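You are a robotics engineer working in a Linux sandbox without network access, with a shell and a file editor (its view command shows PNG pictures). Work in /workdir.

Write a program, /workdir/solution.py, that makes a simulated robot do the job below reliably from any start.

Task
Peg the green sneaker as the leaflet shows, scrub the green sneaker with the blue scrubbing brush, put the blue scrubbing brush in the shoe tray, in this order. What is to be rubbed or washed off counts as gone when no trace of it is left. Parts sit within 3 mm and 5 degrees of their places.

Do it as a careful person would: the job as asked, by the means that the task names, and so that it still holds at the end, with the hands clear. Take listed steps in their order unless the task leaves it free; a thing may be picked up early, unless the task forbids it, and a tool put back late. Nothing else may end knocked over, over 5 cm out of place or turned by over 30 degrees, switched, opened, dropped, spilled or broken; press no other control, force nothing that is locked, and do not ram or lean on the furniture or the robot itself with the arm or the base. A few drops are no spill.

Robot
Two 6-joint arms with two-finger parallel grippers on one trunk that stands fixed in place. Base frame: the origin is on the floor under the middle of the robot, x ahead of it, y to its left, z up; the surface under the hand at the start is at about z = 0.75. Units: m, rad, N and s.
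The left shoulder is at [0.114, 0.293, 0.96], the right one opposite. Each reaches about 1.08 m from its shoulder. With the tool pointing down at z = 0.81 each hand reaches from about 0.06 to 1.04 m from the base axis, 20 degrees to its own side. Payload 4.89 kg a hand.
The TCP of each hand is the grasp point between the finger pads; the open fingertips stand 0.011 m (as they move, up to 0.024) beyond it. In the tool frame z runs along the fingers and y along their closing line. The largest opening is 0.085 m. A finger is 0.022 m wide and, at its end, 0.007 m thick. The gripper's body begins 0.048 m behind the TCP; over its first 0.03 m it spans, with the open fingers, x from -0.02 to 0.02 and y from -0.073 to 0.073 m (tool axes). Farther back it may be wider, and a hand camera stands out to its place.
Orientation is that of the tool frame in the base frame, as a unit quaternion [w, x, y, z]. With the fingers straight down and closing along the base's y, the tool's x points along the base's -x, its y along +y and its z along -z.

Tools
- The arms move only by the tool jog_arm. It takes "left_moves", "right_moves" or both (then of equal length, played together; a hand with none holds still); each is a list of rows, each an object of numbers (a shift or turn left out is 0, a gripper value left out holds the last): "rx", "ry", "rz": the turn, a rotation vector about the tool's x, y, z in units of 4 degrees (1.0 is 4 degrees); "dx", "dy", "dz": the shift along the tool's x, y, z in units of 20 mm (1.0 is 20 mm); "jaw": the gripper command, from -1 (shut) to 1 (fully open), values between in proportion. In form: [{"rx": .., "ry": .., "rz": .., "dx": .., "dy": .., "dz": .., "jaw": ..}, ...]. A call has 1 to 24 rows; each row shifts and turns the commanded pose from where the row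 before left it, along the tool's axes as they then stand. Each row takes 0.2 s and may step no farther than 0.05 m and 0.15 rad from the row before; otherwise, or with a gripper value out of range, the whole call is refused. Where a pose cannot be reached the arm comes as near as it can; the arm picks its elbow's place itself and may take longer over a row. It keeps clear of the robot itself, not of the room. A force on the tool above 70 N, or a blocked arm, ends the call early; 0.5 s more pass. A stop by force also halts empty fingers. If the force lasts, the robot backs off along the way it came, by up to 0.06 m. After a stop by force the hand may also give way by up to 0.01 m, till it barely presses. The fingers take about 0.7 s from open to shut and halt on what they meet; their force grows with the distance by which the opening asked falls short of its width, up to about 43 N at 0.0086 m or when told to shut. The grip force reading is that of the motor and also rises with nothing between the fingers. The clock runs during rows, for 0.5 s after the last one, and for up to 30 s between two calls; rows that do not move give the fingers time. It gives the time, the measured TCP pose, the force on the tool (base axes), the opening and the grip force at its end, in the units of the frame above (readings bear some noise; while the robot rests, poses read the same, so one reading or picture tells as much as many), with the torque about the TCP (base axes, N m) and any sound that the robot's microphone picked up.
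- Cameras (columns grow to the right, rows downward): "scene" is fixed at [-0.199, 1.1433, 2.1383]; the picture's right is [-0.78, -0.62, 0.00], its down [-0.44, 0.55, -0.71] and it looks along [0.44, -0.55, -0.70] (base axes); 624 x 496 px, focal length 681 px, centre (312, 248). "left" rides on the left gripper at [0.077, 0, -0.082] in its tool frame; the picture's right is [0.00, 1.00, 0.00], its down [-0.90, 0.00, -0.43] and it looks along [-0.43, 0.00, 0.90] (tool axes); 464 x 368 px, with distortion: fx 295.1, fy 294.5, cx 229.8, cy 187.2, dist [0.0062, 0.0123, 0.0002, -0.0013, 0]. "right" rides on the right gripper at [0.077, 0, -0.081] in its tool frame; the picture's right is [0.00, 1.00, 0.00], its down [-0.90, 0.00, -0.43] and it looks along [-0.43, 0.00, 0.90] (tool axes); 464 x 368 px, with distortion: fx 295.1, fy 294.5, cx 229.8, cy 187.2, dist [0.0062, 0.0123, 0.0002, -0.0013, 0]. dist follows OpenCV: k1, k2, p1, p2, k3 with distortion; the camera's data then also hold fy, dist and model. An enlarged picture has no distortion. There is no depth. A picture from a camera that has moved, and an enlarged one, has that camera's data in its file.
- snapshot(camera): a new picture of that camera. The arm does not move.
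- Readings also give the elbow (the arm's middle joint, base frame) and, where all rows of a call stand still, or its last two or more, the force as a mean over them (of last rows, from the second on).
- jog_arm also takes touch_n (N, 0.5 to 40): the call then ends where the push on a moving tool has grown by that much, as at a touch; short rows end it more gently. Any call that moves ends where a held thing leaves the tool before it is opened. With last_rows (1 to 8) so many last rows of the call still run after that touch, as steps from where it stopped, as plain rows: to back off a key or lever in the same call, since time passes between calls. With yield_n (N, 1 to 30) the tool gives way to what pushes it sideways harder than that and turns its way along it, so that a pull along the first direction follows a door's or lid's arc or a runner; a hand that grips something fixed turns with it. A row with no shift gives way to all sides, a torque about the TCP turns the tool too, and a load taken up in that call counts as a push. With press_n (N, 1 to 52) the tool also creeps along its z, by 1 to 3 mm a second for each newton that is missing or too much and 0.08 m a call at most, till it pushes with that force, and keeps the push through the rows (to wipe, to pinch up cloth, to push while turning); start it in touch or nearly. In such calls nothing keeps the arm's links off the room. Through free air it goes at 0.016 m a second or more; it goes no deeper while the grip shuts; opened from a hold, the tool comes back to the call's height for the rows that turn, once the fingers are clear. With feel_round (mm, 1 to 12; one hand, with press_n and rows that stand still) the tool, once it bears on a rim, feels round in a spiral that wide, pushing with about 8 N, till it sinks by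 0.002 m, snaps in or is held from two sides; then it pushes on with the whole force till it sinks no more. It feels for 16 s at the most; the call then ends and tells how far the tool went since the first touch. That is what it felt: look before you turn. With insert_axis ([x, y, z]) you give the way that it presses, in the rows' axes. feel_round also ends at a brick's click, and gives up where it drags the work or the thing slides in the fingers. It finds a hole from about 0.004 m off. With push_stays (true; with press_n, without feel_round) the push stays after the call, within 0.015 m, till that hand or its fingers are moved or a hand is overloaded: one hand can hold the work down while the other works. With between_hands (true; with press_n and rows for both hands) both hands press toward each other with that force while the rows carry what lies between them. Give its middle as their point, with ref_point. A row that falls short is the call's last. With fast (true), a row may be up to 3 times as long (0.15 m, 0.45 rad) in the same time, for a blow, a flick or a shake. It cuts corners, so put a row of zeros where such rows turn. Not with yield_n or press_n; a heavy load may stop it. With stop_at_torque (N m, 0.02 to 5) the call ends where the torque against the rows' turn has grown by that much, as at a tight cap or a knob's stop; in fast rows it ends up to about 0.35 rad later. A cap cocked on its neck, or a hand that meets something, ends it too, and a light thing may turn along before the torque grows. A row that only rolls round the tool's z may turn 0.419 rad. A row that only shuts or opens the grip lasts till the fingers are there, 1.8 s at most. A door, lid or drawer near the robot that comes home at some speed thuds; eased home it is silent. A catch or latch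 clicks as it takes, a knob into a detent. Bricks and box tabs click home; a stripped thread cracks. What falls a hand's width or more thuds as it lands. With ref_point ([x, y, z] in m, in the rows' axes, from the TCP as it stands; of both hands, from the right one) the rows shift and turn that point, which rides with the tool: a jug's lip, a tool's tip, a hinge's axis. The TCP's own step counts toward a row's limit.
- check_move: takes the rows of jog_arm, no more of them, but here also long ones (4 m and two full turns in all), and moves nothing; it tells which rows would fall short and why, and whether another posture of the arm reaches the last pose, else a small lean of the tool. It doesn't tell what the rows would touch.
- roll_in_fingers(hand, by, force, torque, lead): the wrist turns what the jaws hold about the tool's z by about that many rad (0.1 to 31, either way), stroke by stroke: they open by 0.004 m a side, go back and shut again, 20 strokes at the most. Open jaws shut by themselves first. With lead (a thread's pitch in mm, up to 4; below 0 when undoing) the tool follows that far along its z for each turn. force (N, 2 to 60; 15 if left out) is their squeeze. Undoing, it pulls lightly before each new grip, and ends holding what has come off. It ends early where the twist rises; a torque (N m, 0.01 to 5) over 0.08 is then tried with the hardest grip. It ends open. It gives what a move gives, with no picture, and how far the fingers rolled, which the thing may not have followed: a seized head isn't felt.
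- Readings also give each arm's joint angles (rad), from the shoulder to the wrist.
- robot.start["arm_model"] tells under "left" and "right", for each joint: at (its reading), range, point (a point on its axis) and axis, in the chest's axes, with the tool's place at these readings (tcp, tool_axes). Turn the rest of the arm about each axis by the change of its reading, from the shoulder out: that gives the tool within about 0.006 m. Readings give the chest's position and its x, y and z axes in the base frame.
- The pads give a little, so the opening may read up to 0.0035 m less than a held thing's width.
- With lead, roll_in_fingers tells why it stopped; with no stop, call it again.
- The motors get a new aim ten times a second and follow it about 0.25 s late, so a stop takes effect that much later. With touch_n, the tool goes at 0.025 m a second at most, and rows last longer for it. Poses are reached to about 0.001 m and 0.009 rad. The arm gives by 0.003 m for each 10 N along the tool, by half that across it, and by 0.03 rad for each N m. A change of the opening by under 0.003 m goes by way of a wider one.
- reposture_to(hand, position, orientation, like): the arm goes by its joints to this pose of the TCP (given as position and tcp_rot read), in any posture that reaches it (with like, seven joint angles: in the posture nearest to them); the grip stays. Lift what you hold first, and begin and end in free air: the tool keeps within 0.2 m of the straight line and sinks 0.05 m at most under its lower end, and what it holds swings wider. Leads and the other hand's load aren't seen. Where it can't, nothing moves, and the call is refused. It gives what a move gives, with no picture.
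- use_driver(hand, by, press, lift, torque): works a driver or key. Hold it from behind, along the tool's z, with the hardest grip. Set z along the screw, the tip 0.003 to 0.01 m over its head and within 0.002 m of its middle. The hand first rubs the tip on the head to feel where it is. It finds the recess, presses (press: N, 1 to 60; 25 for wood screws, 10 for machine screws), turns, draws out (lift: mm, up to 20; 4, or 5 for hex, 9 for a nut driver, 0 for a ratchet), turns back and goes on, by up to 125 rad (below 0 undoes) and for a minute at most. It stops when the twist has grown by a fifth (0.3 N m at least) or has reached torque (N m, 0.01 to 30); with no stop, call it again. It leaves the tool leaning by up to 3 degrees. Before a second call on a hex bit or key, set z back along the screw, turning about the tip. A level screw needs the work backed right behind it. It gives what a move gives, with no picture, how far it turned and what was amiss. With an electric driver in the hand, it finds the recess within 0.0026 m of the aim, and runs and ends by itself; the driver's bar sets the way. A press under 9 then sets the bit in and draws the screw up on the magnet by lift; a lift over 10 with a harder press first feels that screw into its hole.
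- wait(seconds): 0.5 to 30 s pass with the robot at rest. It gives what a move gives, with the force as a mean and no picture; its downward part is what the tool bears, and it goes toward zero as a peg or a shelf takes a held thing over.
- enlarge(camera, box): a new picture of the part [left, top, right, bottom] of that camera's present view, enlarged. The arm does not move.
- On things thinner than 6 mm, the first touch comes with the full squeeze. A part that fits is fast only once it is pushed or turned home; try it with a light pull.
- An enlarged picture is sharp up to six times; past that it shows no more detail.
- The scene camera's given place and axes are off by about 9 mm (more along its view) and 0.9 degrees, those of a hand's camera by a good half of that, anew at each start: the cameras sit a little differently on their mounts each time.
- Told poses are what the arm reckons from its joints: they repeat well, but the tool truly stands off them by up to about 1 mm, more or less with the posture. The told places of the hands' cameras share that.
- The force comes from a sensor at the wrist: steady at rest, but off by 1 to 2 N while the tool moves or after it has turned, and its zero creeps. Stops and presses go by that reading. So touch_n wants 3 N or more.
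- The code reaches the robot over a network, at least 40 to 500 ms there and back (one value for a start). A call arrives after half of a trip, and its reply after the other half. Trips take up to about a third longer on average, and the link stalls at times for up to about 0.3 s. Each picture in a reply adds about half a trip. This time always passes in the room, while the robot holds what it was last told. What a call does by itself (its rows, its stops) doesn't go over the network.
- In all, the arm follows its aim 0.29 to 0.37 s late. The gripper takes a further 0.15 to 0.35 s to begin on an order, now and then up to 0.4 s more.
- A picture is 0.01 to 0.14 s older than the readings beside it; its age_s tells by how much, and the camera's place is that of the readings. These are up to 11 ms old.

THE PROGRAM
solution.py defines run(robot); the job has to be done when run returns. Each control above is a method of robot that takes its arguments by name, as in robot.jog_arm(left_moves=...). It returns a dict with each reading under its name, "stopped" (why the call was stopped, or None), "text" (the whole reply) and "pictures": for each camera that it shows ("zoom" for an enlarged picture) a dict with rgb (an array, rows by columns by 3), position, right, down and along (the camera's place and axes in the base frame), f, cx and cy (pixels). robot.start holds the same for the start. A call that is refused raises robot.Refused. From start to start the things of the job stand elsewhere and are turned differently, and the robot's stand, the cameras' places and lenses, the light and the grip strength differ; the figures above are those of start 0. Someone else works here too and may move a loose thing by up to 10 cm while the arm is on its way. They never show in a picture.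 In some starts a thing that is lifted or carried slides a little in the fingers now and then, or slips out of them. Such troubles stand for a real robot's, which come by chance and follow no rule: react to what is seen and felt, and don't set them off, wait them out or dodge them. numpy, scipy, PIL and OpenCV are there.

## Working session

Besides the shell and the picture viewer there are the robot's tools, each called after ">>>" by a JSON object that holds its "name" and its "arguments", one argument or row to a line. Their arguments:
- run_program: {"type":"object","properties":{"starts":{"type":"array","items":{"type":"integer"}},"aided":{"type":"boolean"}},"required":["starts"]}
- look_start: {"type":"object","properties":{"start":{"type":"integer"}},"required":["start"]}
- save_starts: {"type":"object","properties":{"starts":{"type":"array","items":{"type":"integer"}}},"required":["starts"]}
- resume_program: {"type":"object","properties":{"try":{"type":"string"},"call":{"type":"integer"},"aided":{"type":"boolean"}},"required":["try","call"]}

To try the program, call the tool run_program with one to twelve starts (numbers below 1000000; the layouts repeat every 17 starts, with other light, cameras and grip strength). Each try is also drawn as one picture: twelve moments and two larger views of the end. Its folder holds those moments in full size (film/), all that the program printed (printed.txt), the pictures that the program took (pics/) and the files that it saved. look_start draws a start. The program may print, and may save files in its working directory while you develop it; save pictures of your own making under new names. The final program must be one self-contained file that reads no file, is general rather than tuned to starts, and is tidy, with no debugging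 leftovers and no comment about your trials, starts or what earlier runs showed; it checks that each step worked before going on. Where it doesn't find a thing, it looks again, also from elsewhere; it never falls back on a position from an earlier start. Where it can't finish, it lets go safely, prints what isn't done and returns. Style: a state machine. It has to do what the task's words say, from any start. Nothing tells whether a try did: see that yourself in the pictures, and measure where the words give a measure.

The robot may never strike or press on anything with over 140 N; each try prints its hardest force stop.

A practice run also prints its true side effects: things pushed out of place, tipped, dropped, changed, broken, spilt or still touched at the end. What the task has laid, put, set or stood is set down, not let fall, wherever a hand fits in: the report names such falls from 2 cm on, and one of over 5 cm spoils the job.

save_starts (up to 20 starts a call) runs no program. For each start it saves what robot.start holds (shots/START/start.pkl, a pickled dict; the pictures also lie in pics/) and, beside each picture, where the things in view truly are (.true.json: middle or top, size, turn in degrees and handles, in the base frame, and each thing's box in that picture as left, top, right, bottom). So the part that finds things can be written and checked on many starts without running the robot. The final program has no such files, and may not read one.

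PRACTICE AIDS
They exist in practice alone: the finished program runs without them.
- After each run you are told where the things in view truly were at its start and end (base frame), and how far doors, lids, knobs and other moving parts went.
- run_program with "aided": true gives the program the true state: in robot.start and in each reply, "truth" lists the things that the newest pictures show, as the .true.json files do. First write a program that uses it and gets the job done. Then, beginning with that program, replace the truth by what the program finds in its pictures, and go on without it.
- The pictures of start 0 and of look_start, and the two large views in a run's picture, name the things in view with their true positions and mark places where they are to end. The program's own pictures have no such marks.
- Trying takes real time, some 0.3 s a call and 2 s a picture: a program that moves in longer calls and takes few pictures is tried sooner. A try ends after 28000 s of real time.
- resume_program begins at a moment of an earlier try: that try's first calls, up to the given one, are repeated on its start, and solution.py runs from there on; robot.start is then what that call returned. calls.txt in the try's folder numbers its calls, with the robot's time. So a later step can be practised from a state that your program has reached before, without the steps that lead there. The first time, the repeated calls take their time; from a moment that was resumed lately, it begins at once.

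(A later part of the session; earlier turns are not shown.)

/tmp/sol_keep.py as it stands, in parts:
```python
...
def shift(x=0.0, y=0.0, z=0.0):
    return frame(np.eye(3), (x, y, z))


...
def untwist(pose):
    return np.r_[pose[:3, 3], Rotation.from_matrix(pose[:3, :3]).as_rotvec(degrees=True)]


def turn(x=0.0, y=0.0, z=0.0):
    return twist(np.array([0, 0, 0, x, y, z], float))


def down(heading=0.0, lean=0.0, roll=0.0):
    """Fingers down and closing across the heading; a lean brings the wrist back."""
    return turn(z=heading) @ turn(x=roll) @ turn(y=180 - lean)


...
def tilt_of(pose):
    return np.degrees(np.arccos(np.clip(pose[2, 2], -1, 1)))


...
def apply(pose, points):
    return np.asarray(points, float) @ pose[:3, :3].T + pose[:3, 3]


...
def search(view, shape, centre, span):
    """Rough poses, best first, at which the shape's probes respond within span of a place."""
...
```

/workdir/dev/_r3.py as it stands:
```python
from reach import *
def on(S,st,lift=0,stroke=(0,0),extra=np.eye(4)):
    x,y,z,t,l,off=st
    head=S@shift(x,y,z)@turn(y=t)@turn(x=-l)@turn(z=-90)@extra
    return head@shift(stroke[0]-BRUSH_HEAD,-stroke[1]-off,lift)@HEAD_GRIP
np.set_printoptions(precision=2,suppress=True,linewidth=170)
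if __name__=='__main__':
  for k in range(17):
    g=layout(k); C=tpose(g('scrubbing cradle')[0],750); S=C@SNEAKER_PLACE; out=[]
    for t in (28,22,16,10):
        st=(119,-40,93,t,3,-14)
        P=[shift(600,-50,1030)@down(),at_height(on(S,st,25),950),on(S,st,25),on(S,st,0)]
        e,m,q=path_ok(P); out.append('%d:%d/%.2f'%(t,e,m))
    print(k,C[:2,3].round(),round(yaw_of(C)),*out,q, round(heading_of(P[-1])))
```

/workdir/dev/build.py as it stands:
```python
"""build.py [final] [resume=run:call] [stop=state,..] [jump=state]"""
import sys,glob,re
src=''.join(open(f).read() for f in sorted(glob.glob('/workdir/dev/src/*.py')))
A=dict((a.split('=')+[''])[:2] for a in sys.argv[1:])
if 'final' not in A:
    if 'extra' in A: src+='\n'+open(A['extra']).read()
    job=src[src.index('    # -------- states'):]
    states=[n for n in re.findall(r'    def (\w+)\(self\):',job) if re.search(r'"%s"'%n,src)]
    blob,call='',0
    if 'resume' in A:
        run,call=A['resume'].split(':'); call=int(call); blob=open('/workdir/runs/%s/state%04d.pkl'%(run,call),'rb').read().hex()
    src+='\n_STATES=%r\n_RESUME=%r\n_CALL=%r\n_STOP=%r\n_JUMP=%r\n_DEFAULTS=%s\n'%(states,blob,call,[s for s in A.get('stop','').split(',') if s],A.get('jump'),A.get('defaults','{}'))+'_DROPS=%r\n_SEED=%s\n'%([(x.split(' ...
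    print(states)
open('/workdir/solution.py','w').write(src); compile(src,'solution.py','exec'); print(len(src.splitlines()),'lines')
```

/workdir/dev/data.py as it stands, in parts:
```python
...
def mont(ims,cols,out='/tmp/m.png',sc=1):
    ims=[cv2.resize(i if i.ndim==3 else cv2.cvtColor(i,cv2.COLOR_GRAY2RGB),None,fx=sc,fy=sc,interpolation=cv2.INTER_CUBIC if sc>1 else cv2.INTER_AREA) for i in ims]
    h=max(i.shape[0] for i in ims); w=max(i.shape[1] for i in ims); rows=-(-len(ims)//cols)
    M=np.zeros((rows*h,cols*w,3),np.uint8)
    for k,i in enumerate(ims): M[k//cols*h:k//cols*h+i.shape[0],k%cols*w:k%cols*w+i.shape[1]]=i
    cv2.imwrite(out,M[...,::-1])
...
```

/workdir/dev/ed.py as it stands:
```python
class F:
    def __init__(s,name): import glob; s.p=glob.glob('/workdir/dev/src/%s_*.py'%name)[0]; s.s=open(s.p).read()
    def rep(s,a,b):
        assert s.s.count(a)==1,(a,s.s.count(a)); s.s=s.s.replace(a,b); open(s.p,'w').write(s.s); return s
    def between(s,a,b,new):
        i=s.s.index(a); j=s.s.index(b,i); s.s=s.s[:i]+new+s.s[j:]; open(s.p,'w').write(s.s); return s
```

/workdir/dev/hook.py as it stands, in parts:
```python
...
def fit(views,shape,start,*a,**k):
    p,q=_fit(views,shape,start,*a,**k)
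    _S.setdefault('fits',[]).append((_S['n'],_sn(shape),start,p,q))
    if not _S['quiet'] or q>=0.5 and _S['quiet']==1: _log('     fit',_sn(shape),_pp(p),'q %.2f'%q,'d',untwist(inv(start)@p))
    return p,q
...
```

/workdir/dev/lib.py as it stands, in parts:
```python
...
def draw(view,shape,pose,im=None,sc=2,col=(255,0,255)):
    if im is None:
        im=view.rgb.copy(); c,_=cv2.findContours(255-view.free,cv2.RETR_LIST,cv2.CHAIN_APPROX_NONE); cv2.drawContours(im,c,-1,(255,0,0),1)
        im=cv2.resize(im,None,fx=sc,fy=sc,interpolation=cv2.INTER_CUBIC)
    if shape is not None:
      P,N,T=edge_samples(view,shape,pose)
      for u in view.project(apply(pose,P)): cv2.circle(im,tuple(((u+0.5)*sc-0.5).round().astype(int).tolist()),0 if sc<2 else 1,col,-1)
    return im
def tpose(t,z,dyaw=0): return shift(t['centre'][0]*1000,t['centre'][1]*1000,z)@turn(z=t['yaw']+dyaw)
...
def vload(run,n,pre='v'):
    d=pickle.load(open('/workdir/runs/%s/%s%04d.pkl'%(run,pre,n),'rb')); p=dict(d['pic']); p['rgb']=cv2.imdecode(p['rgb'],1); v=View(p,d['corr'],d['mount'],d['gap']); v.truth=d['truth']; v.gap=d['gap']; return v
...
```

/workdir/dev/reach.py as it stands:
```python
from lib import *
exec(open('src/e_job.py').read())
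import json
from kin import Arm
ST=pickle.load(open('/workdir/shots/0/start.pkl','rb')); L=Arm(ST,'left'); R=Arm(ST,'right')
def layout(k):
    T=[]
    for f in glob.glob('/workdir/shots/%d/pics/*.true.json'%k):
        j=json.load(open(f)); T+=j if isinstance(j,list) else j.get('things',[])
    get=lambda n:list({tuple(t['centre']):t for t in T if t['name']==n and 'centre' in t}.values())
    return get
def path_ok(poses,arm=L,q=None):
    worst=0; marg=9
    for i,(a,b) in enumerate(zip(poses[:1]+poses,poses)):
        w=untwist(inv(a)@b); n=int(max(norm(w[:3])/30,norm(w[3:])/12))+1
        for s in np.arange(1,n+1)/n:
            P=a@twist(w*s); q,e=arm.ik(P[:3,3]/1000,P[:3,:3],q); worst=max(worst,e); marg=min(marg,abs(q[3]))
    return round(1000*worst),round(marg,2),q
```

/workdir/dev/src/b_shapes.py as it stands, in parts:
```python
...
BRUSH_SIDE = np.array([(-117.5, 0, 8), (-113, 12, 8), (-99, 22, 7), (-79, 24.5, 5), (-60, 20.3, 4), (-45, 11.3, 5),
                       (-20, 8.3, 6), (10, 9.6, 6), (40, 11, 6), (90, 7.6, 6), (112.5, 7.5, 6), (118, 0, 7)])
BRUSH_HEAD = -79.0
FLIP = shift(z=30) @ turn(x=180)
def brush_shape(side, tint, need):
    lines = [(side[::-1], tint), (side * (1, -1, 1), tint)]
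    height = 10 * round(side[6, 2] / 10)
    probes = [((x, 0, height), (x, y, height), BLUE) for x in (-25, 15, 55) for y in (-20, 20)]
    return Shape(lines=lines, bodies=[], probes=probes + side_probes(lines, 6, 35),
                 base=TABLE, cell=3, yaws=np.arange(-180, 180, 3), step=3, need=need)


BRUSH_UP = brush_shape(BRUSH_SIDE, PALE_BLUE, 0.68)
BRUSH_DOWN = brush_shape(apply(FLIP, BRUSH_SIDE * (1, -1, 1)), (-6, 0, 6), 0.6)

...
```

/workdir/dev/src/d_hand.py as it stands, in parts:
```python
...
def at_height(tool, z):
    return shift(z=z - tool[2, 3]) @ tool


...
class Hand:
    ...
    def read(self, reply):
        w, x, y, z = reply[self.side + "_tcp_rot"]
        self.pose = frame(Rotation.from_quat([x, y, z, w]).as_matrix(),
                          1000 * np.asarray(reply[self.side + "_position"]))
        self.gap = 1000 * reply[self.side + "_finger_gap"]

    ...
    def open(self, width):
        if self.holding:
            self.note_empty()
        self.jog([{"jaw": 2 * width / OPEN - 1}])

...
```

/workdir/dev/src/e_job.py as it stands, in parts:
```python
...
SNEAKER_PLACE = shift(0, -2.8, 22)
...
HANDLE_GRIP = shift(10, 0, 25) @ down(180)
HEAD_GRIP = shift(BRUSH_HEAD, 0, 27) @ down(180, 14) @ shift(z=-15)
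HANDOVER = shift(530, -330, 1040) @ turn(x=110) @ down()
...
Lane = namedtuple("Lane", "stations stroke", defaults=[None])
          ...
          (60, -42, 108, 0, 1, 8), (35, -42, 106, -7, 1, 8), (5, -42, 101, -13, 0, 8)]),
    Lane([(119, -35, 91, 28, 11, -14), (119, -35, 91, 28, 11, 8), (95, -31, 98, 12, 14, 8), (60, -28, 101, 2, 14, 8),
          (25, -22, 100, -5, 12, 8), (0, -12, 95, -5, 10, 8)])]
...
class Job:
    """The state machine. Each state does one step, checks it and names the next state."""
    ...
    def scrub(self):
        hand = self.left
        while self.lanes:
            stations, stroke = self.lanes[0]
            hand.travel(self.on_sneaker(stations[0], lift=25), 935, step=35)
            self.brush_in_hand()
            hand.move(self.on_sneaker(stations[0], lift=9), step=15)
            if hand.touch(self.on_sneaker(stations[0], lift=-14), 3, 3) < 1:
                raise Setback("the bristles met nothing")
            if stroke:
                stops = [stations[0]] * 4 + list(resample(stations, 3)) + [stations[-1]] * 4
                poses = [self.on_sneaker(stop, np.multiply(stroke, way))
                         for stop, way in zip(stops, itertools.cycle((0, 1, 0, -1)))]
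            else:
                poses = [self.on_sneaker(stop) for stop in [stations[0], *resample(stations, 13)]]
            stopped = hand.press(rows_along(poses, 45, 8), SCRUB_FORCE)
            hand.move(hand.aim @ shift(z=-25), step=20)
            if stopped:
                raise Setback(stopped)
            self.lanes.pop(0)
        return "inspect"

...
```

```bash
cd /workdir/dev; grep -h -B1 "in_hand BRUSH" /workdir/runs/031_start36/log.txt /workdir/runs/032_start36/log.txt | grep -v "^--" | sed 's/  */ /g; s/snapshot.*brush/brush/' | cut -c1-150 | head -12; echo; grep -h -B1 "in_hand BRUSH" /workdir/runs/029_start43/log.txt | grep -v "^--" | sed 's/  */ /g; s/snapshot.*brush/brush/' | cut -c1-150 | head -8;  grep " 213 " /workdir/runs/031_start36/log.txt | grep snapshot | cut -c1-200
cat > _r5.py <<'E'
from _r3 import *
import _r3
for k in (2,6,10):
    g=layout(k); C=tpose(g('scrubbing cradle')[0],750); S=C@SNEAKER_PLACE
    for pitch in (14,18,22):
      G=shift(BRUSH_HEAD,0,27)@down(180,pitch)@shift(z=-15); out=[]
      for l in (3,7,11):
        st=(119,-35,91,28,l,-14); r=[]
        for lift in (0,25):
            P=on(S,st,lift)@inv(HEAD_GRIP)@G; e,m,q=path_ok([shift(600,-50,1030)@down(),P]); r.append('%.2f'%m)
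        e,m,q=path_ok([shift(600,-50,1030)@down(),at_height(P,935)]); r.append('%.2f'%m)
        out.append('%d: %s'%(l,' '.join(r)))
      print(k,'pitch',pitch,' | '.join(out))
E
python _r5.py
```

```text
 223 345.6 brush [548, 26, 892] 179.0/169; tray [709, 297, 756] -90.0/0
 223 345.6 in_hand BRUSH_DOWN (558.6 24.8 872.2 | yaw 178.8 tilt 14.3) q 0.80 of 10 slid [-6.1 -1.2 -3.2 -0.6 5.1 -0.6]
 223 345.5 brush [531, -175, 898] 179.0/153
 223 345.5 in_hand BRUSH_DOWN (536.0 -161.9 877.5 | yaw 175.2 tilt 29.0) q 0.82 of 10 slid [-4.6 -1.5 -7.8 -0.7 7.1 -0.5]
 230 356.7 brush [543, -179, 903] -177.0/152
 230 356.7 in_hand BRUSH_DOWN (543.7 -165.6 881.4 | yaw 179.0 tilt 27.5) q 0.96 of 10 slid [-0.4 -0.2 -1. 0.1 0.9 -0.3]
 236 366.9 brush [532, -176, 897] 180.0/153
 236 366.9 in_hand BRUSH_DOWN (537.2 -162.9 876.1 | yaw 175.2 tilt 27.9) q 0.92 of 10 slid [-0.4 0. 0.9 0.6 -0.6 -0.5]

 273 543.3 brush [431, 21, 888] 177.0/152
 273 543.3 in_hand BRUSH_DOWN (435.0 30.8 871.6 | yaw 174.3 tilt 29.1) q 0.88 of 10 slid [ -5.5 -2. -15.7 0.2 11.6 -1.8]
 279 555.7 brush [445, 9, 900] -174.0/149
 279 555.7 in_hand BRUSH_DOWN (443.6 20.7 879.8 | yaw -178.5 tilt 28.8) q 0.93 of 10 slid [ 1.1 -0.2 0.7 -0.2 -1.2 -0.1]
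 285 567.6 brush [433, 12, 896] -177.0/151
 285 567.6 in_hand BRUSH_DOWN (435.4 23.3 876.6 | yaw 179.0 tilt 28.8) q 0.90 of 10 slid [ 0.8 -0. 4.6 -0.1 -2.8 0.1]
 291 579.9 brush [445, 7, 904] -173.0/149
 291 579.9 in_hand BRUSH_DOWN (443.3 19.5 883.4 | yaw -177.5 tilt 28.9) q 0.93 of 10 slid [ 1.4 -0.1 3.8 -0.1 -3.1 -0.1]
 213  326.2    snapshot cradle [656, -26, 779] -92.0/0; bar [654, -77, 763] 88.0/0; bar [659, 74, 763] 88.0/0; peg [701, -32, 801] 49.0/0; peg [596, -188, 800] 13.0/0; peg [638, 138, 800] -163.0/0; sn
2 pitch 14 3: 0.65 0.52 0.47 | 7: 0.52 0.33 0.24 | 11: 0.34 0.03 0.03
2 pitch 18 3: 0.75 0.65 0.61 | 7: 0.64 0.50 0.45 | 11: 0.51 0.30 0.20
2 pitch 22 3: 0.84 0.75 0.72 | 7: 0.75 0.63 0.59 | 11: 0.63 0.48 0.43
6 pitch 14 3: 0.70 0.57 0.53 | 7: 0.58 0.42 0.36 | 11: 0.45 0.18 0.03
6 pitch 18 3: 0.79 0.68 0.64 | 7: 0.69 0.56 0.51 | 11: 0.58 0.40 0.33
6 pitch 22 3: 0.87 0.78 0.74 | 7: 0.78 0.67 0.63 | 11: 0.68 0.54 0.49
10 pitch 14 3: 0.79 0.68 0.64 | 7: 0.68 0.55 0.50 | 11: 0.55 0.37 0.30
10 pitch 18 3: 0.87 0.78 0.75 | 7: 0.78 0.67 0.63 | 11: 0.67 0.53 0.48
10 pitch 22 3: 0.96 0.87 0.85 | 7: 0.87 0.77 0.74 | 11: 0.77 0.65 0.61
```

```bash
cd /workdir/dev; cat > b1.py <<'E'
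from lib import *
exec(open('src/e_job.py').read())
def held_views(runs):
    out=[]
    for run in runs:
        for l in open('/workdir/runs/%s/log.txt'%run):
            if 'in_hand BRUSH' in l:
                n=int(l.split()[0]); v=vload(run,n); t=[x for x in v.truth if 'brush' in x['name']]
                if not t: continue
                t=t[0]; c=np.array(t['centre'])*1000
                def P(s): return v.tool@shift(z=15)@turn(y=s[0])@inv(shift(BRUSH_HEAD+s[1],0,27+s[2])@down(180))
                def r(s): p=P(s); return np.r_[apply(p,(0,0,15))-c,0.3*(tilt_of(p)-(180-t['tilt'])),s[2]/1.5,s[0]/50]
                s=least_squares(r,[-7,0,0]); out.append((run,n,v,P(s.x),s.x,s.fun))
    return out
if __name__=='__main__':
    V=held_views(['031_start36','032_start36','029_start43','029_start20'])
    for run,n,v,P,s,f in V[::2]: print(run,n,s.round(1),f.round(1))
    mont([draw(V[i][2],BRUSH_DOWN,V[i][3]) for i in (0,2)],2)
E
python b1.py
```

```text
031_start36 223 [15.9 -1.9 -0.2] [-0.  -0.2 -0.1 -0.5 -0.1  0.3]
032_start36 230 [14.6 -0.1 -0.1] [ 0.   0.5  0.2  0.3 -0.   0.3]
029_start43 273 [-8.4 -2.5  0. ] [-0.  -0.8 -0.4  0.2  0.  -0.2]
029_start43 285 [-2.5 -2.7  0. ] [ 0.  -1.1 -0.6 -0.1  0.  -0.1]
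029_start43 297 [ 1.8 -2.8 -0. ] [ 0.  -0.8 -0.4  0.  -0.   0. ]
029_start43 309 [ 2.6 -2.5 -0. ] [ 0.  -0.6 -0.3 -0.  -0.   0.1]
029_start43 321 [ 4.2 -2.6  0. ] [ 0.  -1.2  0.3 -0.2  0.   0.1]
029_start43 335 [-2.1 -2.6  0. ] [ 0.  -1.7  0.3  0.1  0.  -0. ]
029_start43 361 [-3.7 -3.5  0.2] [ 0.  -2.   0.1 -0.4  0.1 -0.1]
029_start20 214 [ 1.4 -1.7  0.1] [ 0.  -0.3 -0.1 -0.4  0.1  0. ]
029_start20 226 [ 3.  -1.3  0.1] [ 0.  -0.7 -0.3 -0.3  0.   0.1]
029_start20 238 [ 4.2 -1.7  0. ] [ 0.  -0.3 -0.1 -0.2  0.   0.1]
029_start20 250 [ 5.4 -1.8  0.1] [ 0.   0.2  0.1 -0.4  0.1  0.1]
029_start20 263 [ 0.3 -2.2  0.2] [ 0.  -0.5  0.1 -0.5  0.1  0. ]
029_start20 277 [-2.6 -1.9  0. ] [ 0.  -1.8  0.3 -0.2  0.  -0.1]
```

View /tmp/m.png

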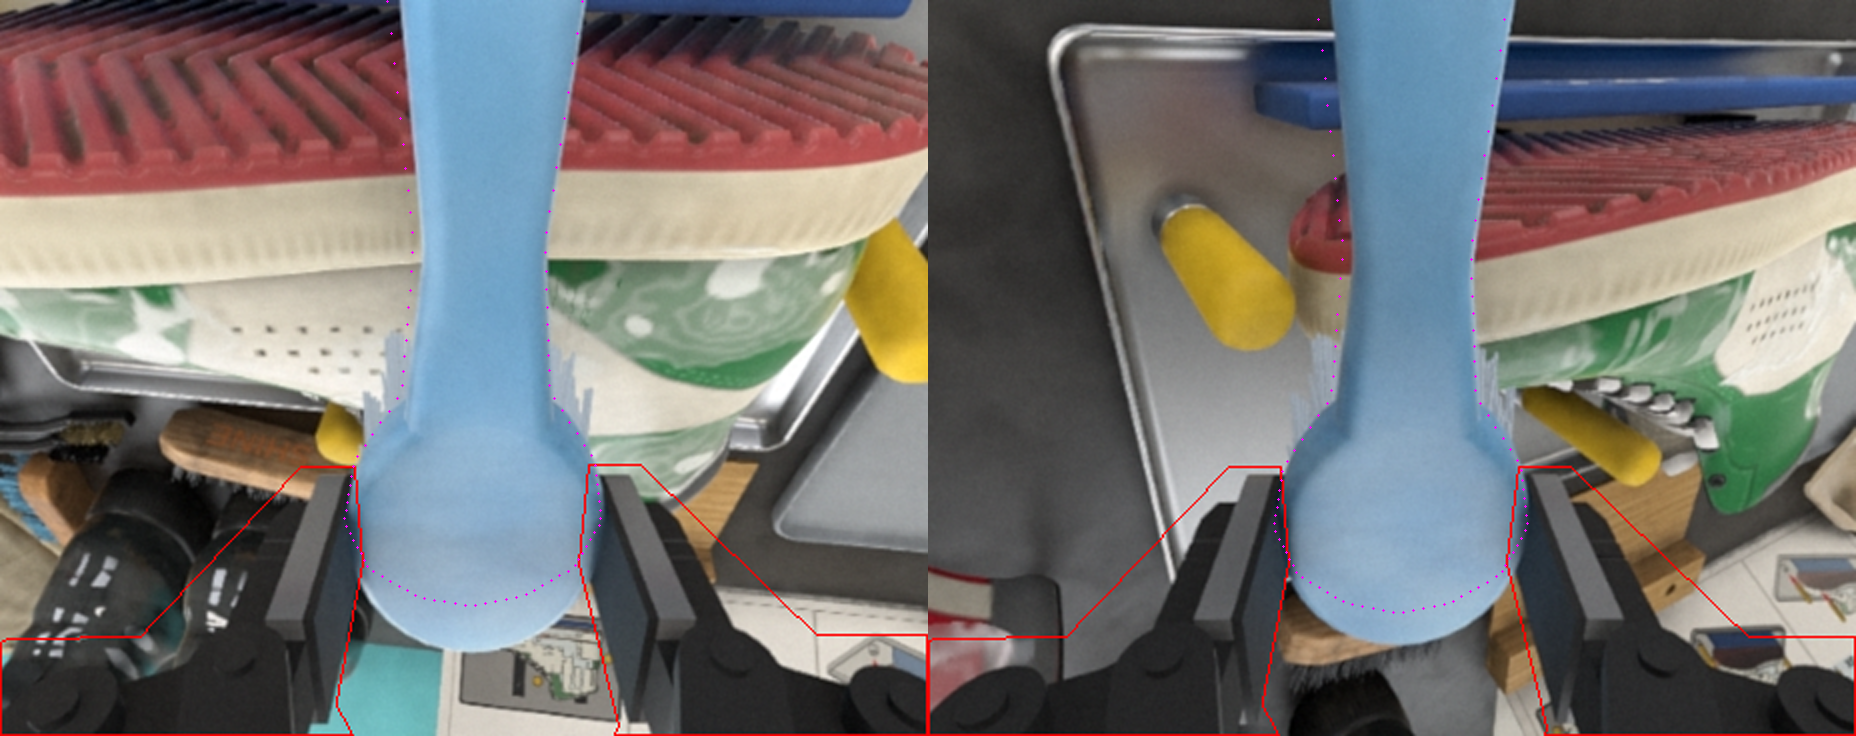

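```bash
cd /workdir/dev; cat > b2.py <<'E'
from b1 import *
V=held_views(['031_start36','032_start36','029_start43','029_start20'])
V=V[:4]+V[4::4]
S0=apply(FLIP,BRUSH_SIDE*(1,-1,1))
def shp(S): return brush_shape(S,(-6,0,6),0.6)
def bias(S,VV):
    out=[]
    for run,n,v,P,s,f in VV:
        p,q=fit([v],shp(S),P,(8,1,3,2,6,3),5.0,0.3,shift(BRUSH_HEAD,0,42))
        d=untwist(inv(P@shift(BRUSH_HEAD))@p@shift(BRUSH_HEAD)); out.append((d[0],d[2],d[4],q))
    return np.array(out)
for z in [(22,22,23,25,26,25),(29,28,27,24,21,22),(28,28,27,25,23,24),(30,29,28,25,24,24),(27,27,26,25,24,24)]:
    S=S0.copy(); S[:6,2]=z; b=bias(S,V); print(z,'new',b[:4].mean(0),b[:4].std(0),'old',b[4:].mean(0),b[4:].std(0))
E
python b2.py
```

```text
(22, 22, 23, 25, 26, 25) new [-6.12  1.14  4.89  0.72] [1.67 1.69 1.64 0.09] old [-3.61 -0.53  4.88  0.91] [0.55 0.27 0.95 0.04]
(29, 28, 27, 24, 21, 22) new [-4.47 -0.45  3.12  0.94] [0.39 0.65 0.65 0.01] old [-1.83 -3.91  0.49  0.92] [0.59 0.17 1.05 0.04]
(28, 28, 27, 25, 23, 24) new [-4.16 -0.27  3.72  0.95] [0.36 0.7  0.58 0.02] old [-1.92 -3.83  1.13  0.94] [0.59 0.17 0.96 0.04]
(30, 29, 28, 25, 24, 24) new [-3.77 -1.08  2.89  0.94] [0.39 0.66 0.57 0.02] old [-1.47 -4.59  0.27  0.94] [0.59 0.14 0.97 0.05]
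(27, 27, 26, 25, 24, 24) new [-4.49  0.35  4.32  0.93] [0.58 0.62 0.52 0.03] old [-2.16 -3.2   1.82  0.94] [0.56 0.16 0.93 0.04]
```

```bash
cd /workdir/dev; python - <<'E'
exec(open('/workdir/dev/ed.py').read())
e=F('e')
e.rep('down(180, 14)','down(180, 17)')
e.rep('Lane([(119, -35, 91, 28, 11, -14), (119, -35, 91, 28, 11, 8), (95, -31, 98, 12, 14, 8)','Lane([(119, -37, 92, 28, 6, -14), (119, -37, 92, 28, 7, 8), (95, -31, 98, 12, 14, 8)')
e.rep('lift=25), 935, step=35)','lift=25), 935, step=35, within=15)')
b=F('b')
b.rep('brush_shape(apply(FLIP, BRUSH_SIDE * (1, -1, 1)), (-6, 0, 6), 0.6)','brush_shape(np.c_[BRUSH_SIDE[:, :2], (29, 28, 27, 25, 23) + (24,) * 7], (-6, 0, 6), 0.6)')
E
python build.py resume=029_start36:207
```

```text
['survey', 'check_bars', 'take_bar', 'set_bar', 'retrieve_bar', 'check_sneaker', 'retrieve_sneaker', 'take_sneaker', 'lay_sneaker', 'check_pegs', 'take_peg', 'set_peg', 'retrieve_peg', 'stand_peg', 'take_brush', 'hand_over', 'retrieve_brush', 'scrub', 'inspect', 'stow', 'check_tray']
1396 lines
```

>>> {"name": "resume_program", "arguments": {
  "try": "029_start36",
  "call": 207,
  "aided": true
}}

```text
start 36: the program ran to its end; ended at 529 s after 126 calls; force stops 0; side effects: none; picture: runs/033_start36/film.png
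truly, at the start (base frame, m): scrubbing cradle middle [0.656, -0.026, 0.779], turned -92.0 degrees; rest bar middle [0.831, 0.07, 0.763], turned 0.0 degrees; rest bar middle [0.885, 0.07, 0.763], turned 0.0 degrees; holding peg middle [0.937, 0.135, 0.802], turned -90.0 degrees; holding peg middle [0.937, 0.07, 0.802], turned -90.0 degrees; holding peg middle [0.937, 0.005, 0.802], turned -90.0 degrees; green sneaker middle [0.71, 0.296, 0.804], turned 0.0 degrees; blue scrubbing brush middle [0.609, -0.554, 0.765], turned -101.0 degrees; new stud middle [0.628, 0.473, 0.776], turned -90.0 degrees
truly, at the end (base frame, m): scrubbing cradle middle [0.656, -0.026, 0.779], turned -92.0 degrees; rest bar middle [0.653, -0.076, 0.763], turned 88.0 degrees; holding peg middle [0.701, -0.032, 0.801], turned 50.0 degrees; holding peg middle [0.596, -0.188, 0.8], turned 13.0 degrees; green sneaker middle [0.655, -0.026, 0.822], turned -95.0 degrees; blue scrubbing brush middle [0.708, 0.296, 0.767], turned 180.0 degrees; shoe tray middle [0.709, 0.297, 0.756], turned -90.0 degrees; right red sneaker middle [0.785, -0.396, 0.801], turned -41.0 degrees; soap pump middle [0.749, -0.648, 0.912], slid to -0.0 (shut 0.0, open 0.01); pump top middle [0.748, -0.644, 0.823], turned -90.0 degrees
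truly, parts that move: soap pump slides from 0 (shut) to 10 (open) mm: -0 at the start, -0 to -0 on the way, -0 at the end; white cleaner spray button slides from 0 (shut) to 4 (open) mm: -0 at the start, -0 to -0 on the way, -0 at the end
The job is done.
```

```bash
cd /workdir/dev; ./st 033_start36; grep -h "SUDS\|in_hand" /workdir/runs/033_start36/log.txt | sed 's/  */ /g; s/(.*) q/q/' | cut -c1-200; python om.py 033_start36
```

```text
207:hand_over 221:scrub 297:inspect 309:stow 315:check_tray 317:check_sneaker 319:check_pegs t=528.9
 223 345.9 in_hand BRUSH_DOWN q 0.92 of 10 slid [-1.9 -1.3 -2. -0.3 2.6 -0.7]
 229 356.8 in_hand BRUSH_DOWN q 0.95 of 10 slid [ 0.1 0.1 -0.3 -0.1 0.3 0.2]
 235 367.0 in_hand BRUSH_DOWN q 0.92 of 10 slid [ 0.1 0.1 0.4 0.3 -0.3 -0.1]
 241 378.1 in_hand BRUSH_DOWN q 0.97 of 10 slid [-0.1 0. -0.2 -0.1 0.1 0.2]
 247 388.5 in_hand BRUSH_DOWN q 0.92 of 10 slid [ 0.1 0. 0.2 0.2 -0.2 -0.1]
 253 399.6 in_hand BRUSH_DOWN q 0.95 of 10 slid [ 0.1 0. -0.1 -0.1 0.1 0.1]
 259 410.0 in_hand BRUSH_DOWN q 0.93 of 10 slid [-0.2 0. 0. 0.2 -0.1 -0.1]
 265 421.0 in_hand BRUSH_DOWN q 0.97 of 10 slid [ 0.1 0. -0.1 -0.1 0.1 0.2]
 271 430.4 in_hand BRUSH_DOWN q 0.99 of 10 slid [-0. 0.1 0.3 -0. -0.2 0. ]
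 278 447.0 in_hand BRUSH_DOWN q 1.00 of 10 slid [ 0.2 -0.1 -0. -0.2 -0. -0. ]
 285 460.2 in_hand BRUSH_DOWN q 0.96 of 10 slid [-0.2 -0.1 -0.2 -0. 0. -0.1]
 292 477.2 in_hand BRUSH_DOWN q 0.99 of 10 slid [ 2.5 0.3 9.5 0.1 -6.1 0.3]
 309 496.0 SUDS {'forefoot': 0.039, 'heel': 0.036, 'groove': 0.046, 'collar': 0.033} (655.4 -25.9 771.4 | yaw -95.3 tilt 0.0) in cradle [-0.5 -1. 21.9 -0.1 0.1 -3.4]
 311 500.4 in_hand BRUSH_DOWN q 1.00 of 10 slid [-0.6 0. -2.3 -0.1 1.4 0.1]
033_start36 [(300, np.float64(0.87)), (303, np.float64(0.81)), (306, np.float64(0.83)), (309, np.float64(0.77)), (326, np.float64(0.94)), (329, np.float64(0.79)), (332, np.float64(0.79))]
```

View /tmp/m.png

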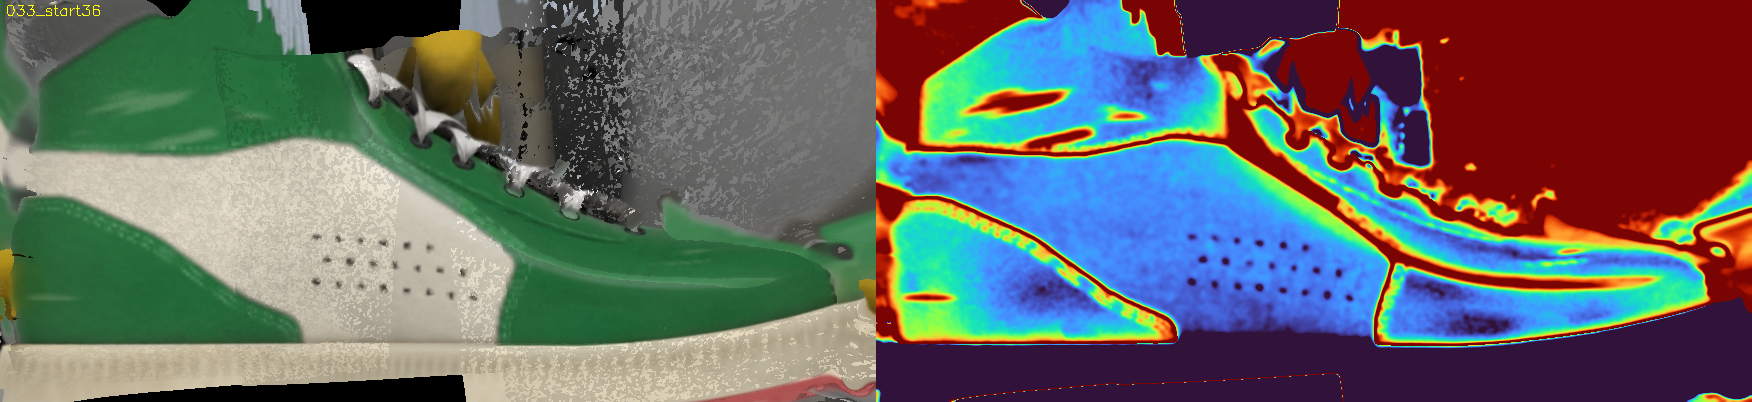

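```bash
cd /workdir/dev; cat > sn.py <<'E'
"""sneaker pose in the cradle at each picture, from truth"""
import sys,re,numpy as np
for run in sys.argv[1:]:
    C=None; out=[]; st=''
    for l in open('/workdir/runs/%s/log.txt'%run):
        if 'STATE' in l: st=l.split()[-1]
        if 'snapshot' in l:
            m=re.search(r'cradle \[(\S+), (\S+), \S+\] (\S+)/',l)
            if m: C=[float(x) for x in m.groups()]
            m=re.search(r'sneaker \[(\S+), (\S+), (\S+)\] (\S+)/(\d+)',l)
            if m and C and st in('scrub','inspect','check_pegs','check_sneaker','hand_over'):
                S=[float(x) for x in m.groups()]; a=np.radians(C[2]); d=np.array(S[:2])-C[:2]
                o='%+.0f,%+.0f,%+.0f'%(d@[np.cos(a),np.sin(a)],d@[-np.sin(a),np.cos(a)]+2.8,S[3]-C[2])
                if abs(d).max()<30 and (not out or out[-1].split(':')[-1]!=o): out.append('%s%s:%s'%(l.split()[0],st[0],o))
    print(run,' '.join(out))
E
python sn.py 033_start36 032_start36 029_start20 029_start43; W=150 ./lg 033_start36 221 297 | grep "press\|touch"
```

```text
033_start36 213h:+0,+1,+0 229s:-1,+1,+0 241s:-1,+1,-1 247s:-2,+1,-1 259s:-3,+1,-1 271s:-3,-0,-1 292s:+0,+2,-3
032_start36 213h:+0,+1,+0 230s:-1,+1,+0
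029_start20 94c:-0,+2,+0 214s:-1,+2,-1 232s:-2,+2,-1 238s:-2,+1,-1 250s:-2,+1,-2 256s:-3,+1,-2 263s:-3,-0,-1 270s:-2,-0,-1 277s:-2,-0,-2 284i:-1,-0,-2 318c:-2,+1,+0
029_start43 98c:+1,+1,+0 291s:-0,+1,+0 297s:-0,+1,-1 303s:-1,-0,-1 321s:-2,-0,-1 328s:-1,-1,-1
 225 349.1 jog l 8 {'touch_n': 3} [ 606.3 -174.8 892.5] F [0.2,-0.5,0.3] M [-0.01,0.01,0.01] gap 0.0468 37.7 row 6 (left touch 
 226 353.0 jog l 16 {'press_n': 3.0} [608.2 -12.4 908.2] F [-0.1,-0.5,4.6] M [-0.06,0.04,0.03] gap 0.0468 37.4 
 231 359.9 jog l 8 {'touch_n': 3} [ 617.2 -174.7 890. ] F [-0.2,-0.3,0.7] M [-0.02,-0.02,0.0] gap 0.0468 37.2 row 6 (left touch 
 232 363.6 jog l 15 {'press_n': 3.0} [645.4 -13.4 904.4] F [-0.4,1.1,2.1] M [-0.12,-0.09,0.01] gap 0.0468 38.3 
 237 370.3 jog l 8 {'touch_n': 3} [ 606.1 -174.6 891.9] F [0.0,-0.9,1.0] M [0.06,0.02,0.0] gap 0.0468 37.8 row 7 (left touch 
 238 374.2 jog l 16 {'press_n': 3.0} [608.6 -11.9 908.3] F [-0.8,-0.9,5.3] M [-0.01,0.04,0.06] gap 0.0468 37.7 
 243 381.4 jog l 8 {'touch_n': 3} [ 616.1 -174.3 889.7] F [-0.7,-0.6,0.6] M [0.03,-0.06,-0.02] gap 0.0468 37.7 row 6 (left touch 
 244 385.1 jog l 15 {'press_n': 3.0} [645.4 -13.9 904.3] F [-1.3,0.5,1.8] M [-0.07,-0.21,0.04] gap 0.0468 37.4 
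 249 391.7 jog l 8 {'touch_n': 3} [ 606.6 -174.3 891.7] F [-0.1,-0.1,0.4] M [-0.02,0.0,0.01] gap 0.0468 37.6 row 6 (left touch 
 250 395.6 jog l 16 {'press_n': 3.0} [608.5 -11.3 908.7] F [-0.9,0.2,3.0] M [-0.05,-0.05,0.06] gap 0.0468 38.1 
 255 402.9 jog l 8 {'touch_n': 3} [ 616.5 -174.4 888.9] F [0.3,-0.7,0.4] M [0.07,0.05,0.02] gap 0.0468 37.2 row 7 (left touch 
 256 406.6 jog l 15 {'press_n': 3.0} [644.8 -13.1 903.9] F [-0.4,0.2,1.8] M [-0.01,-0.08,0.03] gap 0.0468 37.3 
 261 413.3 jog l 8 {'touch_n': 3} [ 606.4 -173.7 891.3] F [-0.6,-0.5,0.8] M [-0.02,-0.04,-0.01] gap 0.0468 37.6 row 7 (left touch 
 262 417.2 jog l 16 {'press_n': 3.0} [608.6 -11.4 909.1] F [-0.6,-0.8,4.7] M [-0.01,0.0,0.05] gap 0.0468 37.9 
 267 424.4 jog l 8 {'touch_n': 3} [ 616.9 -173.9 888.5] F [0.2,0.1,0.2] M [-0.02,0.0,0.01] gap 0.0468 37.4 row 7 (left touch 
 268 428.1 jog l 15 {'press_n': 3.0} [645.2 -12.7 904.5] F [-0.2,0.0,2.0] M [0.0,-0.04,0.04] gap 0.0468 38.3 
 273 433.6 jog l 8 {'touch_n': 3} [608. -21.5 911.1] F [-0.2,0.4,1.3] M [0.02,-0.02,-0.02] gap 0.0468 38.3 row 6 (left touch 
 274 439.1 jog l 24 {'press_n': 3.0} [610. 30.1 901.4] F [-0.4,-3.0,4.5] M [-0.06,0.02,0.06] gap 0.0468 38.3 
 275 444.0 jog l 21 {'press_n': 3.0} [613.5 89.5 888.7] F [-0.8,-1.3,2.3] M [-0.08,-0.05,0.01] gap 0.0468 37.7 
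 280 450.2 jog l 8 {'touch_n': 3} [647.8 -17.7 902.9] F [0.1,-0.3,1.1] M [0.06,0.01,0.0] gap 0.0468 38.1 row 6 (left touch 
 281 455.8 jog l 24 {'press_n': 3.0} [643.5 39.6 895.9] F [0.2,-1.6,2.7] M [0.1,-0.04,0.03] gap 0.0468 37.7 
 282 457.9 jog l 7 {'press_n': 3.0} [642.9 40. 895.7] F [0.4,1.4,3.8] M [0.14,-0.05,0.03] gap 0.0468 37.7 
 287 463.4 jog l 8 {'touch_n': 3} [609.6 15.8 903.9] F [-0.2,0.7,-0.3] M [-0.07,-0.05,0.0] gap 0.0468 37.8 row 6 (left touch 
 288 468.9 jog l 24 {'press_n': 3.0} [613.7 74.2 891.3] F [0.8,0.1,-0.4] M [-0.02,0.07,-0.02] gap 0.0468 37.5 
 289 474.0 jog l 22 {'press_n': 3.0} [615.6 121. 877.6] F [-4.3,6.0,9.5] M [0.11,0.12,-0.02] gap 0.0468 38.1 
 294 480.3 jog l 8 {'touch_n': 3} [682.5 61.7 896.1] F [0.5,-0.1,-0.4] M [-0.01,0.05,-0.01] gap 0.0468 37.8 row 6 (left touch 
 295 485.8 jog l 24 {'press_n': 3.0} [683.9 122.7 872. ] F [0.1,0.6,1.4] M [0.05,0.0,-0.02] gap 0.0468 37.9 
 296 487.3 jog l 4 {'press_n': 3.0} [683.1 123. 873. ] F [0.1,-0.1,1.4] M [0.12,0.03,0.02] gap 0.0468 38.0 
```

```bash
cd /workdir/dev; cat > x/groove.py <<'E'
_L=[Lane([(-5, -10, 94, -5, 10, 0), (-30, -8, 91, -5, 6, 0), (-70, -12, 88, -7, 2, 0)], (0, 9)),
    Lane([(-45,-22,89,-7,-8,0), (-95,-22,82,-11,-8,0), (-106,-22,79,-17,-8,-5), (-118,-22,75.5,-24,-8,-10), (-106,-22,79,-17,-8,-5)],(0,9)),
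    Lane([(-85, 30, 86, -8, 0, 0), (-105, 30, 80, -19, 0, 0), (-120, 30, 74, -32, 0, -2), (-105, 30, 80, -19, 0, 0)], (0, 9))]
_ho=Job.hand_over
def _hand_over(s):
    s.lanes=list(_L); s.visits['inspect']=5
    return _ho(s)
Job.hand_over=lambda self:_hand_over(self)
E
python build.py resume=029_start36:207 extra=x/groove.py stop=stow
```

```text
['survey', 'check_bars', 'take_bar', 'set_bar', 'retrieve_bar', 'check_sneaker', 'retrieve_sneaker', 'take_sneaker', 'lay_sneaker', 'check_pegs', 'take_peg', 'set_peg', 'retrieve_peg', 'stand_peg', 'take_brush', 'hand_over', 'retrieve_brush', 'scrub', 'inspect', 'stow', 'check_tray']
1405 lines
```

>>> {"name": "resume_program", "arguments": {
  "try": "029_start36",
  "call": 207,
  "aided": true
}}

```text
start 36: the program ran to its end; ended at 408 s after 53 calls; force stops 0; side effects: none; picture: runs/034_start36/film.png
truly, at the start (base frame, m): scrubbing cradle middle [0.656, -0.026, 0.779], turned -92.0 degrees; rest bar middle [0.831, 0.07, 0.763], turned 0.0 degrees; rest bar middle [0.885, 0.07, 0.763], turned 0.0 degrees; holding peg middle [0.937, 0.135, 0.802], turned -90.0 degrees; holding peg middle [0.937, 0.07, 0.802], turned -90.0 degrees; holding peg middle [0.937, 0.005, 0.802], turned -90.0 degrees; green sneaker middle [0.71, 0.296, 0.804], turned 0.0 degrees; blue scrubbing brush middle [0.609, -0.554, 0.765], turned -101.0 degrees; new stud middle [0.628, 0.473, 0.776], turned -90.0 degrees
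truly, at the end (base frame, m): scrubbing cradle middle [0.656, -0.026, 0.779], turned -92.0 degrees; rest bar middle [0.654, -0.077, 0.763], turned 88.0 degrees; holding peg middle [0.701, -0.032, 0.801], turned 49.0 degrees; holding peg middle [0.596, -0.188, 0.8], turned 13.0 degrees; holding peg middle [0.638, 0.138, 0.8], turned -163.0 degrees; green sneaker middle [0.654, -0.026, 0.822], turned -92.0 degrees; blue scrubbing brush middle [0.708, 0.297, 0.767], turned 180.0 degrees; shoe tray top [0.709, 0.297, 0.754], turned -90.0 degrees; shoe tray middle [0.709, 0.297, 0.756], turned -90.0 degrees; right red sneaker middle [0.785, -0.396, 0.801], turned -41.0 degrees; soap pump middle [0.749, -0.648, 0.912], slid to -0.0 (shut 0.0, open 0.01); pump top middle [0.748, -0.644, 0.823], turned -90.0 degrees
truly, parts that move: soap pump slides from 0 (shut) to 10 (open) mm: -0 at the start, -0 to -0 on the way, -0 at the end; white cleaner spray button slides from 0 (shut) to 4 (open) mm: -0 at the start, -0 to -0 on the way, -0 at the end
Not done: scrubbing the sneaker; putting the brush in the tray
```

```bash
cd /workdir/dev; R=034_start36; python sn.py $R; W=150 ./lg $R 221 297 | grep "press\|in_hand\|SUDS"; python om.py $R
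```

```text
034_start36 213h:+0,+1,+0
 223 345.6 in_hand BRUSH_DOWN (573.0 -13.5 902.9 | yaw 176.3 tilt 9.1) q 1.00 of 10 slid [-1.5 -1.2 -1.3 -0.4 2.6 -0.6]
 226 354.4 jog l 24 {'press_n': 3.0} [643.7 38.9 894.3] F [0.0,-1.6,3.9] M [0.05,-0.08,0.02] gap 0.0468 37.4 
 227 356.5 jog l 7 {'press_n': 3.0} [642.8 39.6 894.3] F [-0.2,1.6,3.2] M [0.05,-0.12,0.01] gap 0.0468 37.5 
 230 359.1 in_hand BRUSH_DOWN (555.3 23.3 871.1 | yaw 179.6 tilt 12.2) q 0.85 of 10 slid [ 0.1 -0.1 0.3 -0.4 -0.3 0.3]
 233 367.3 jog l 24 {'press_n': 3.0} [628.3 81.3 892.9] F [1.0,-1.8,4.9] M [-0.17,0.11,0.04] gap 0.0468 37.8 
 234 371.6 jog l 18 {'press_n': 3.0} [627.7 87.4 891.6] F [-0.2,3.7,2.2] M [-0.03,0.09,-0.13] gap 0.0468 37.3 
 237 374.4 in_hand BRUSH_DOWN (610.7 62.6 878.8 | yaw 177.7 tilt 8.6) q 0.99 of 10 slid [ 0.1 0.1 0. 0.2 -0. -0.2]
 240 383.3 jog l 24 {'press_n': 3.0} [685.3 95.3 885.5] F [-0.3,1.0,4.2] M [-0.08,-0.12,-0.03] gap 0.0468 37.3 
 241 385.2 jog l 6 {'press_n': 3.0} [684.6 90.1 887.4] F [-0.5,2.0,2.1] M [-0.03,-0.17,0.05] gap 0.0468 37.4 
 254 393.5 SUDS {'forefoot': 0.313,'heel': 0.265,'groove': 0.267,'collar': 0.279} (654.4 -26.2 771.3 | yaw -92.3 tilt 0.1) in cradle [-0.1 -2. 21.8 -0
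034_start36 [(245, np.float64(0.88)), (248, np.float64(0.83)), (251, np.float64(0.78)), (254, np.float64(0.78))]
```

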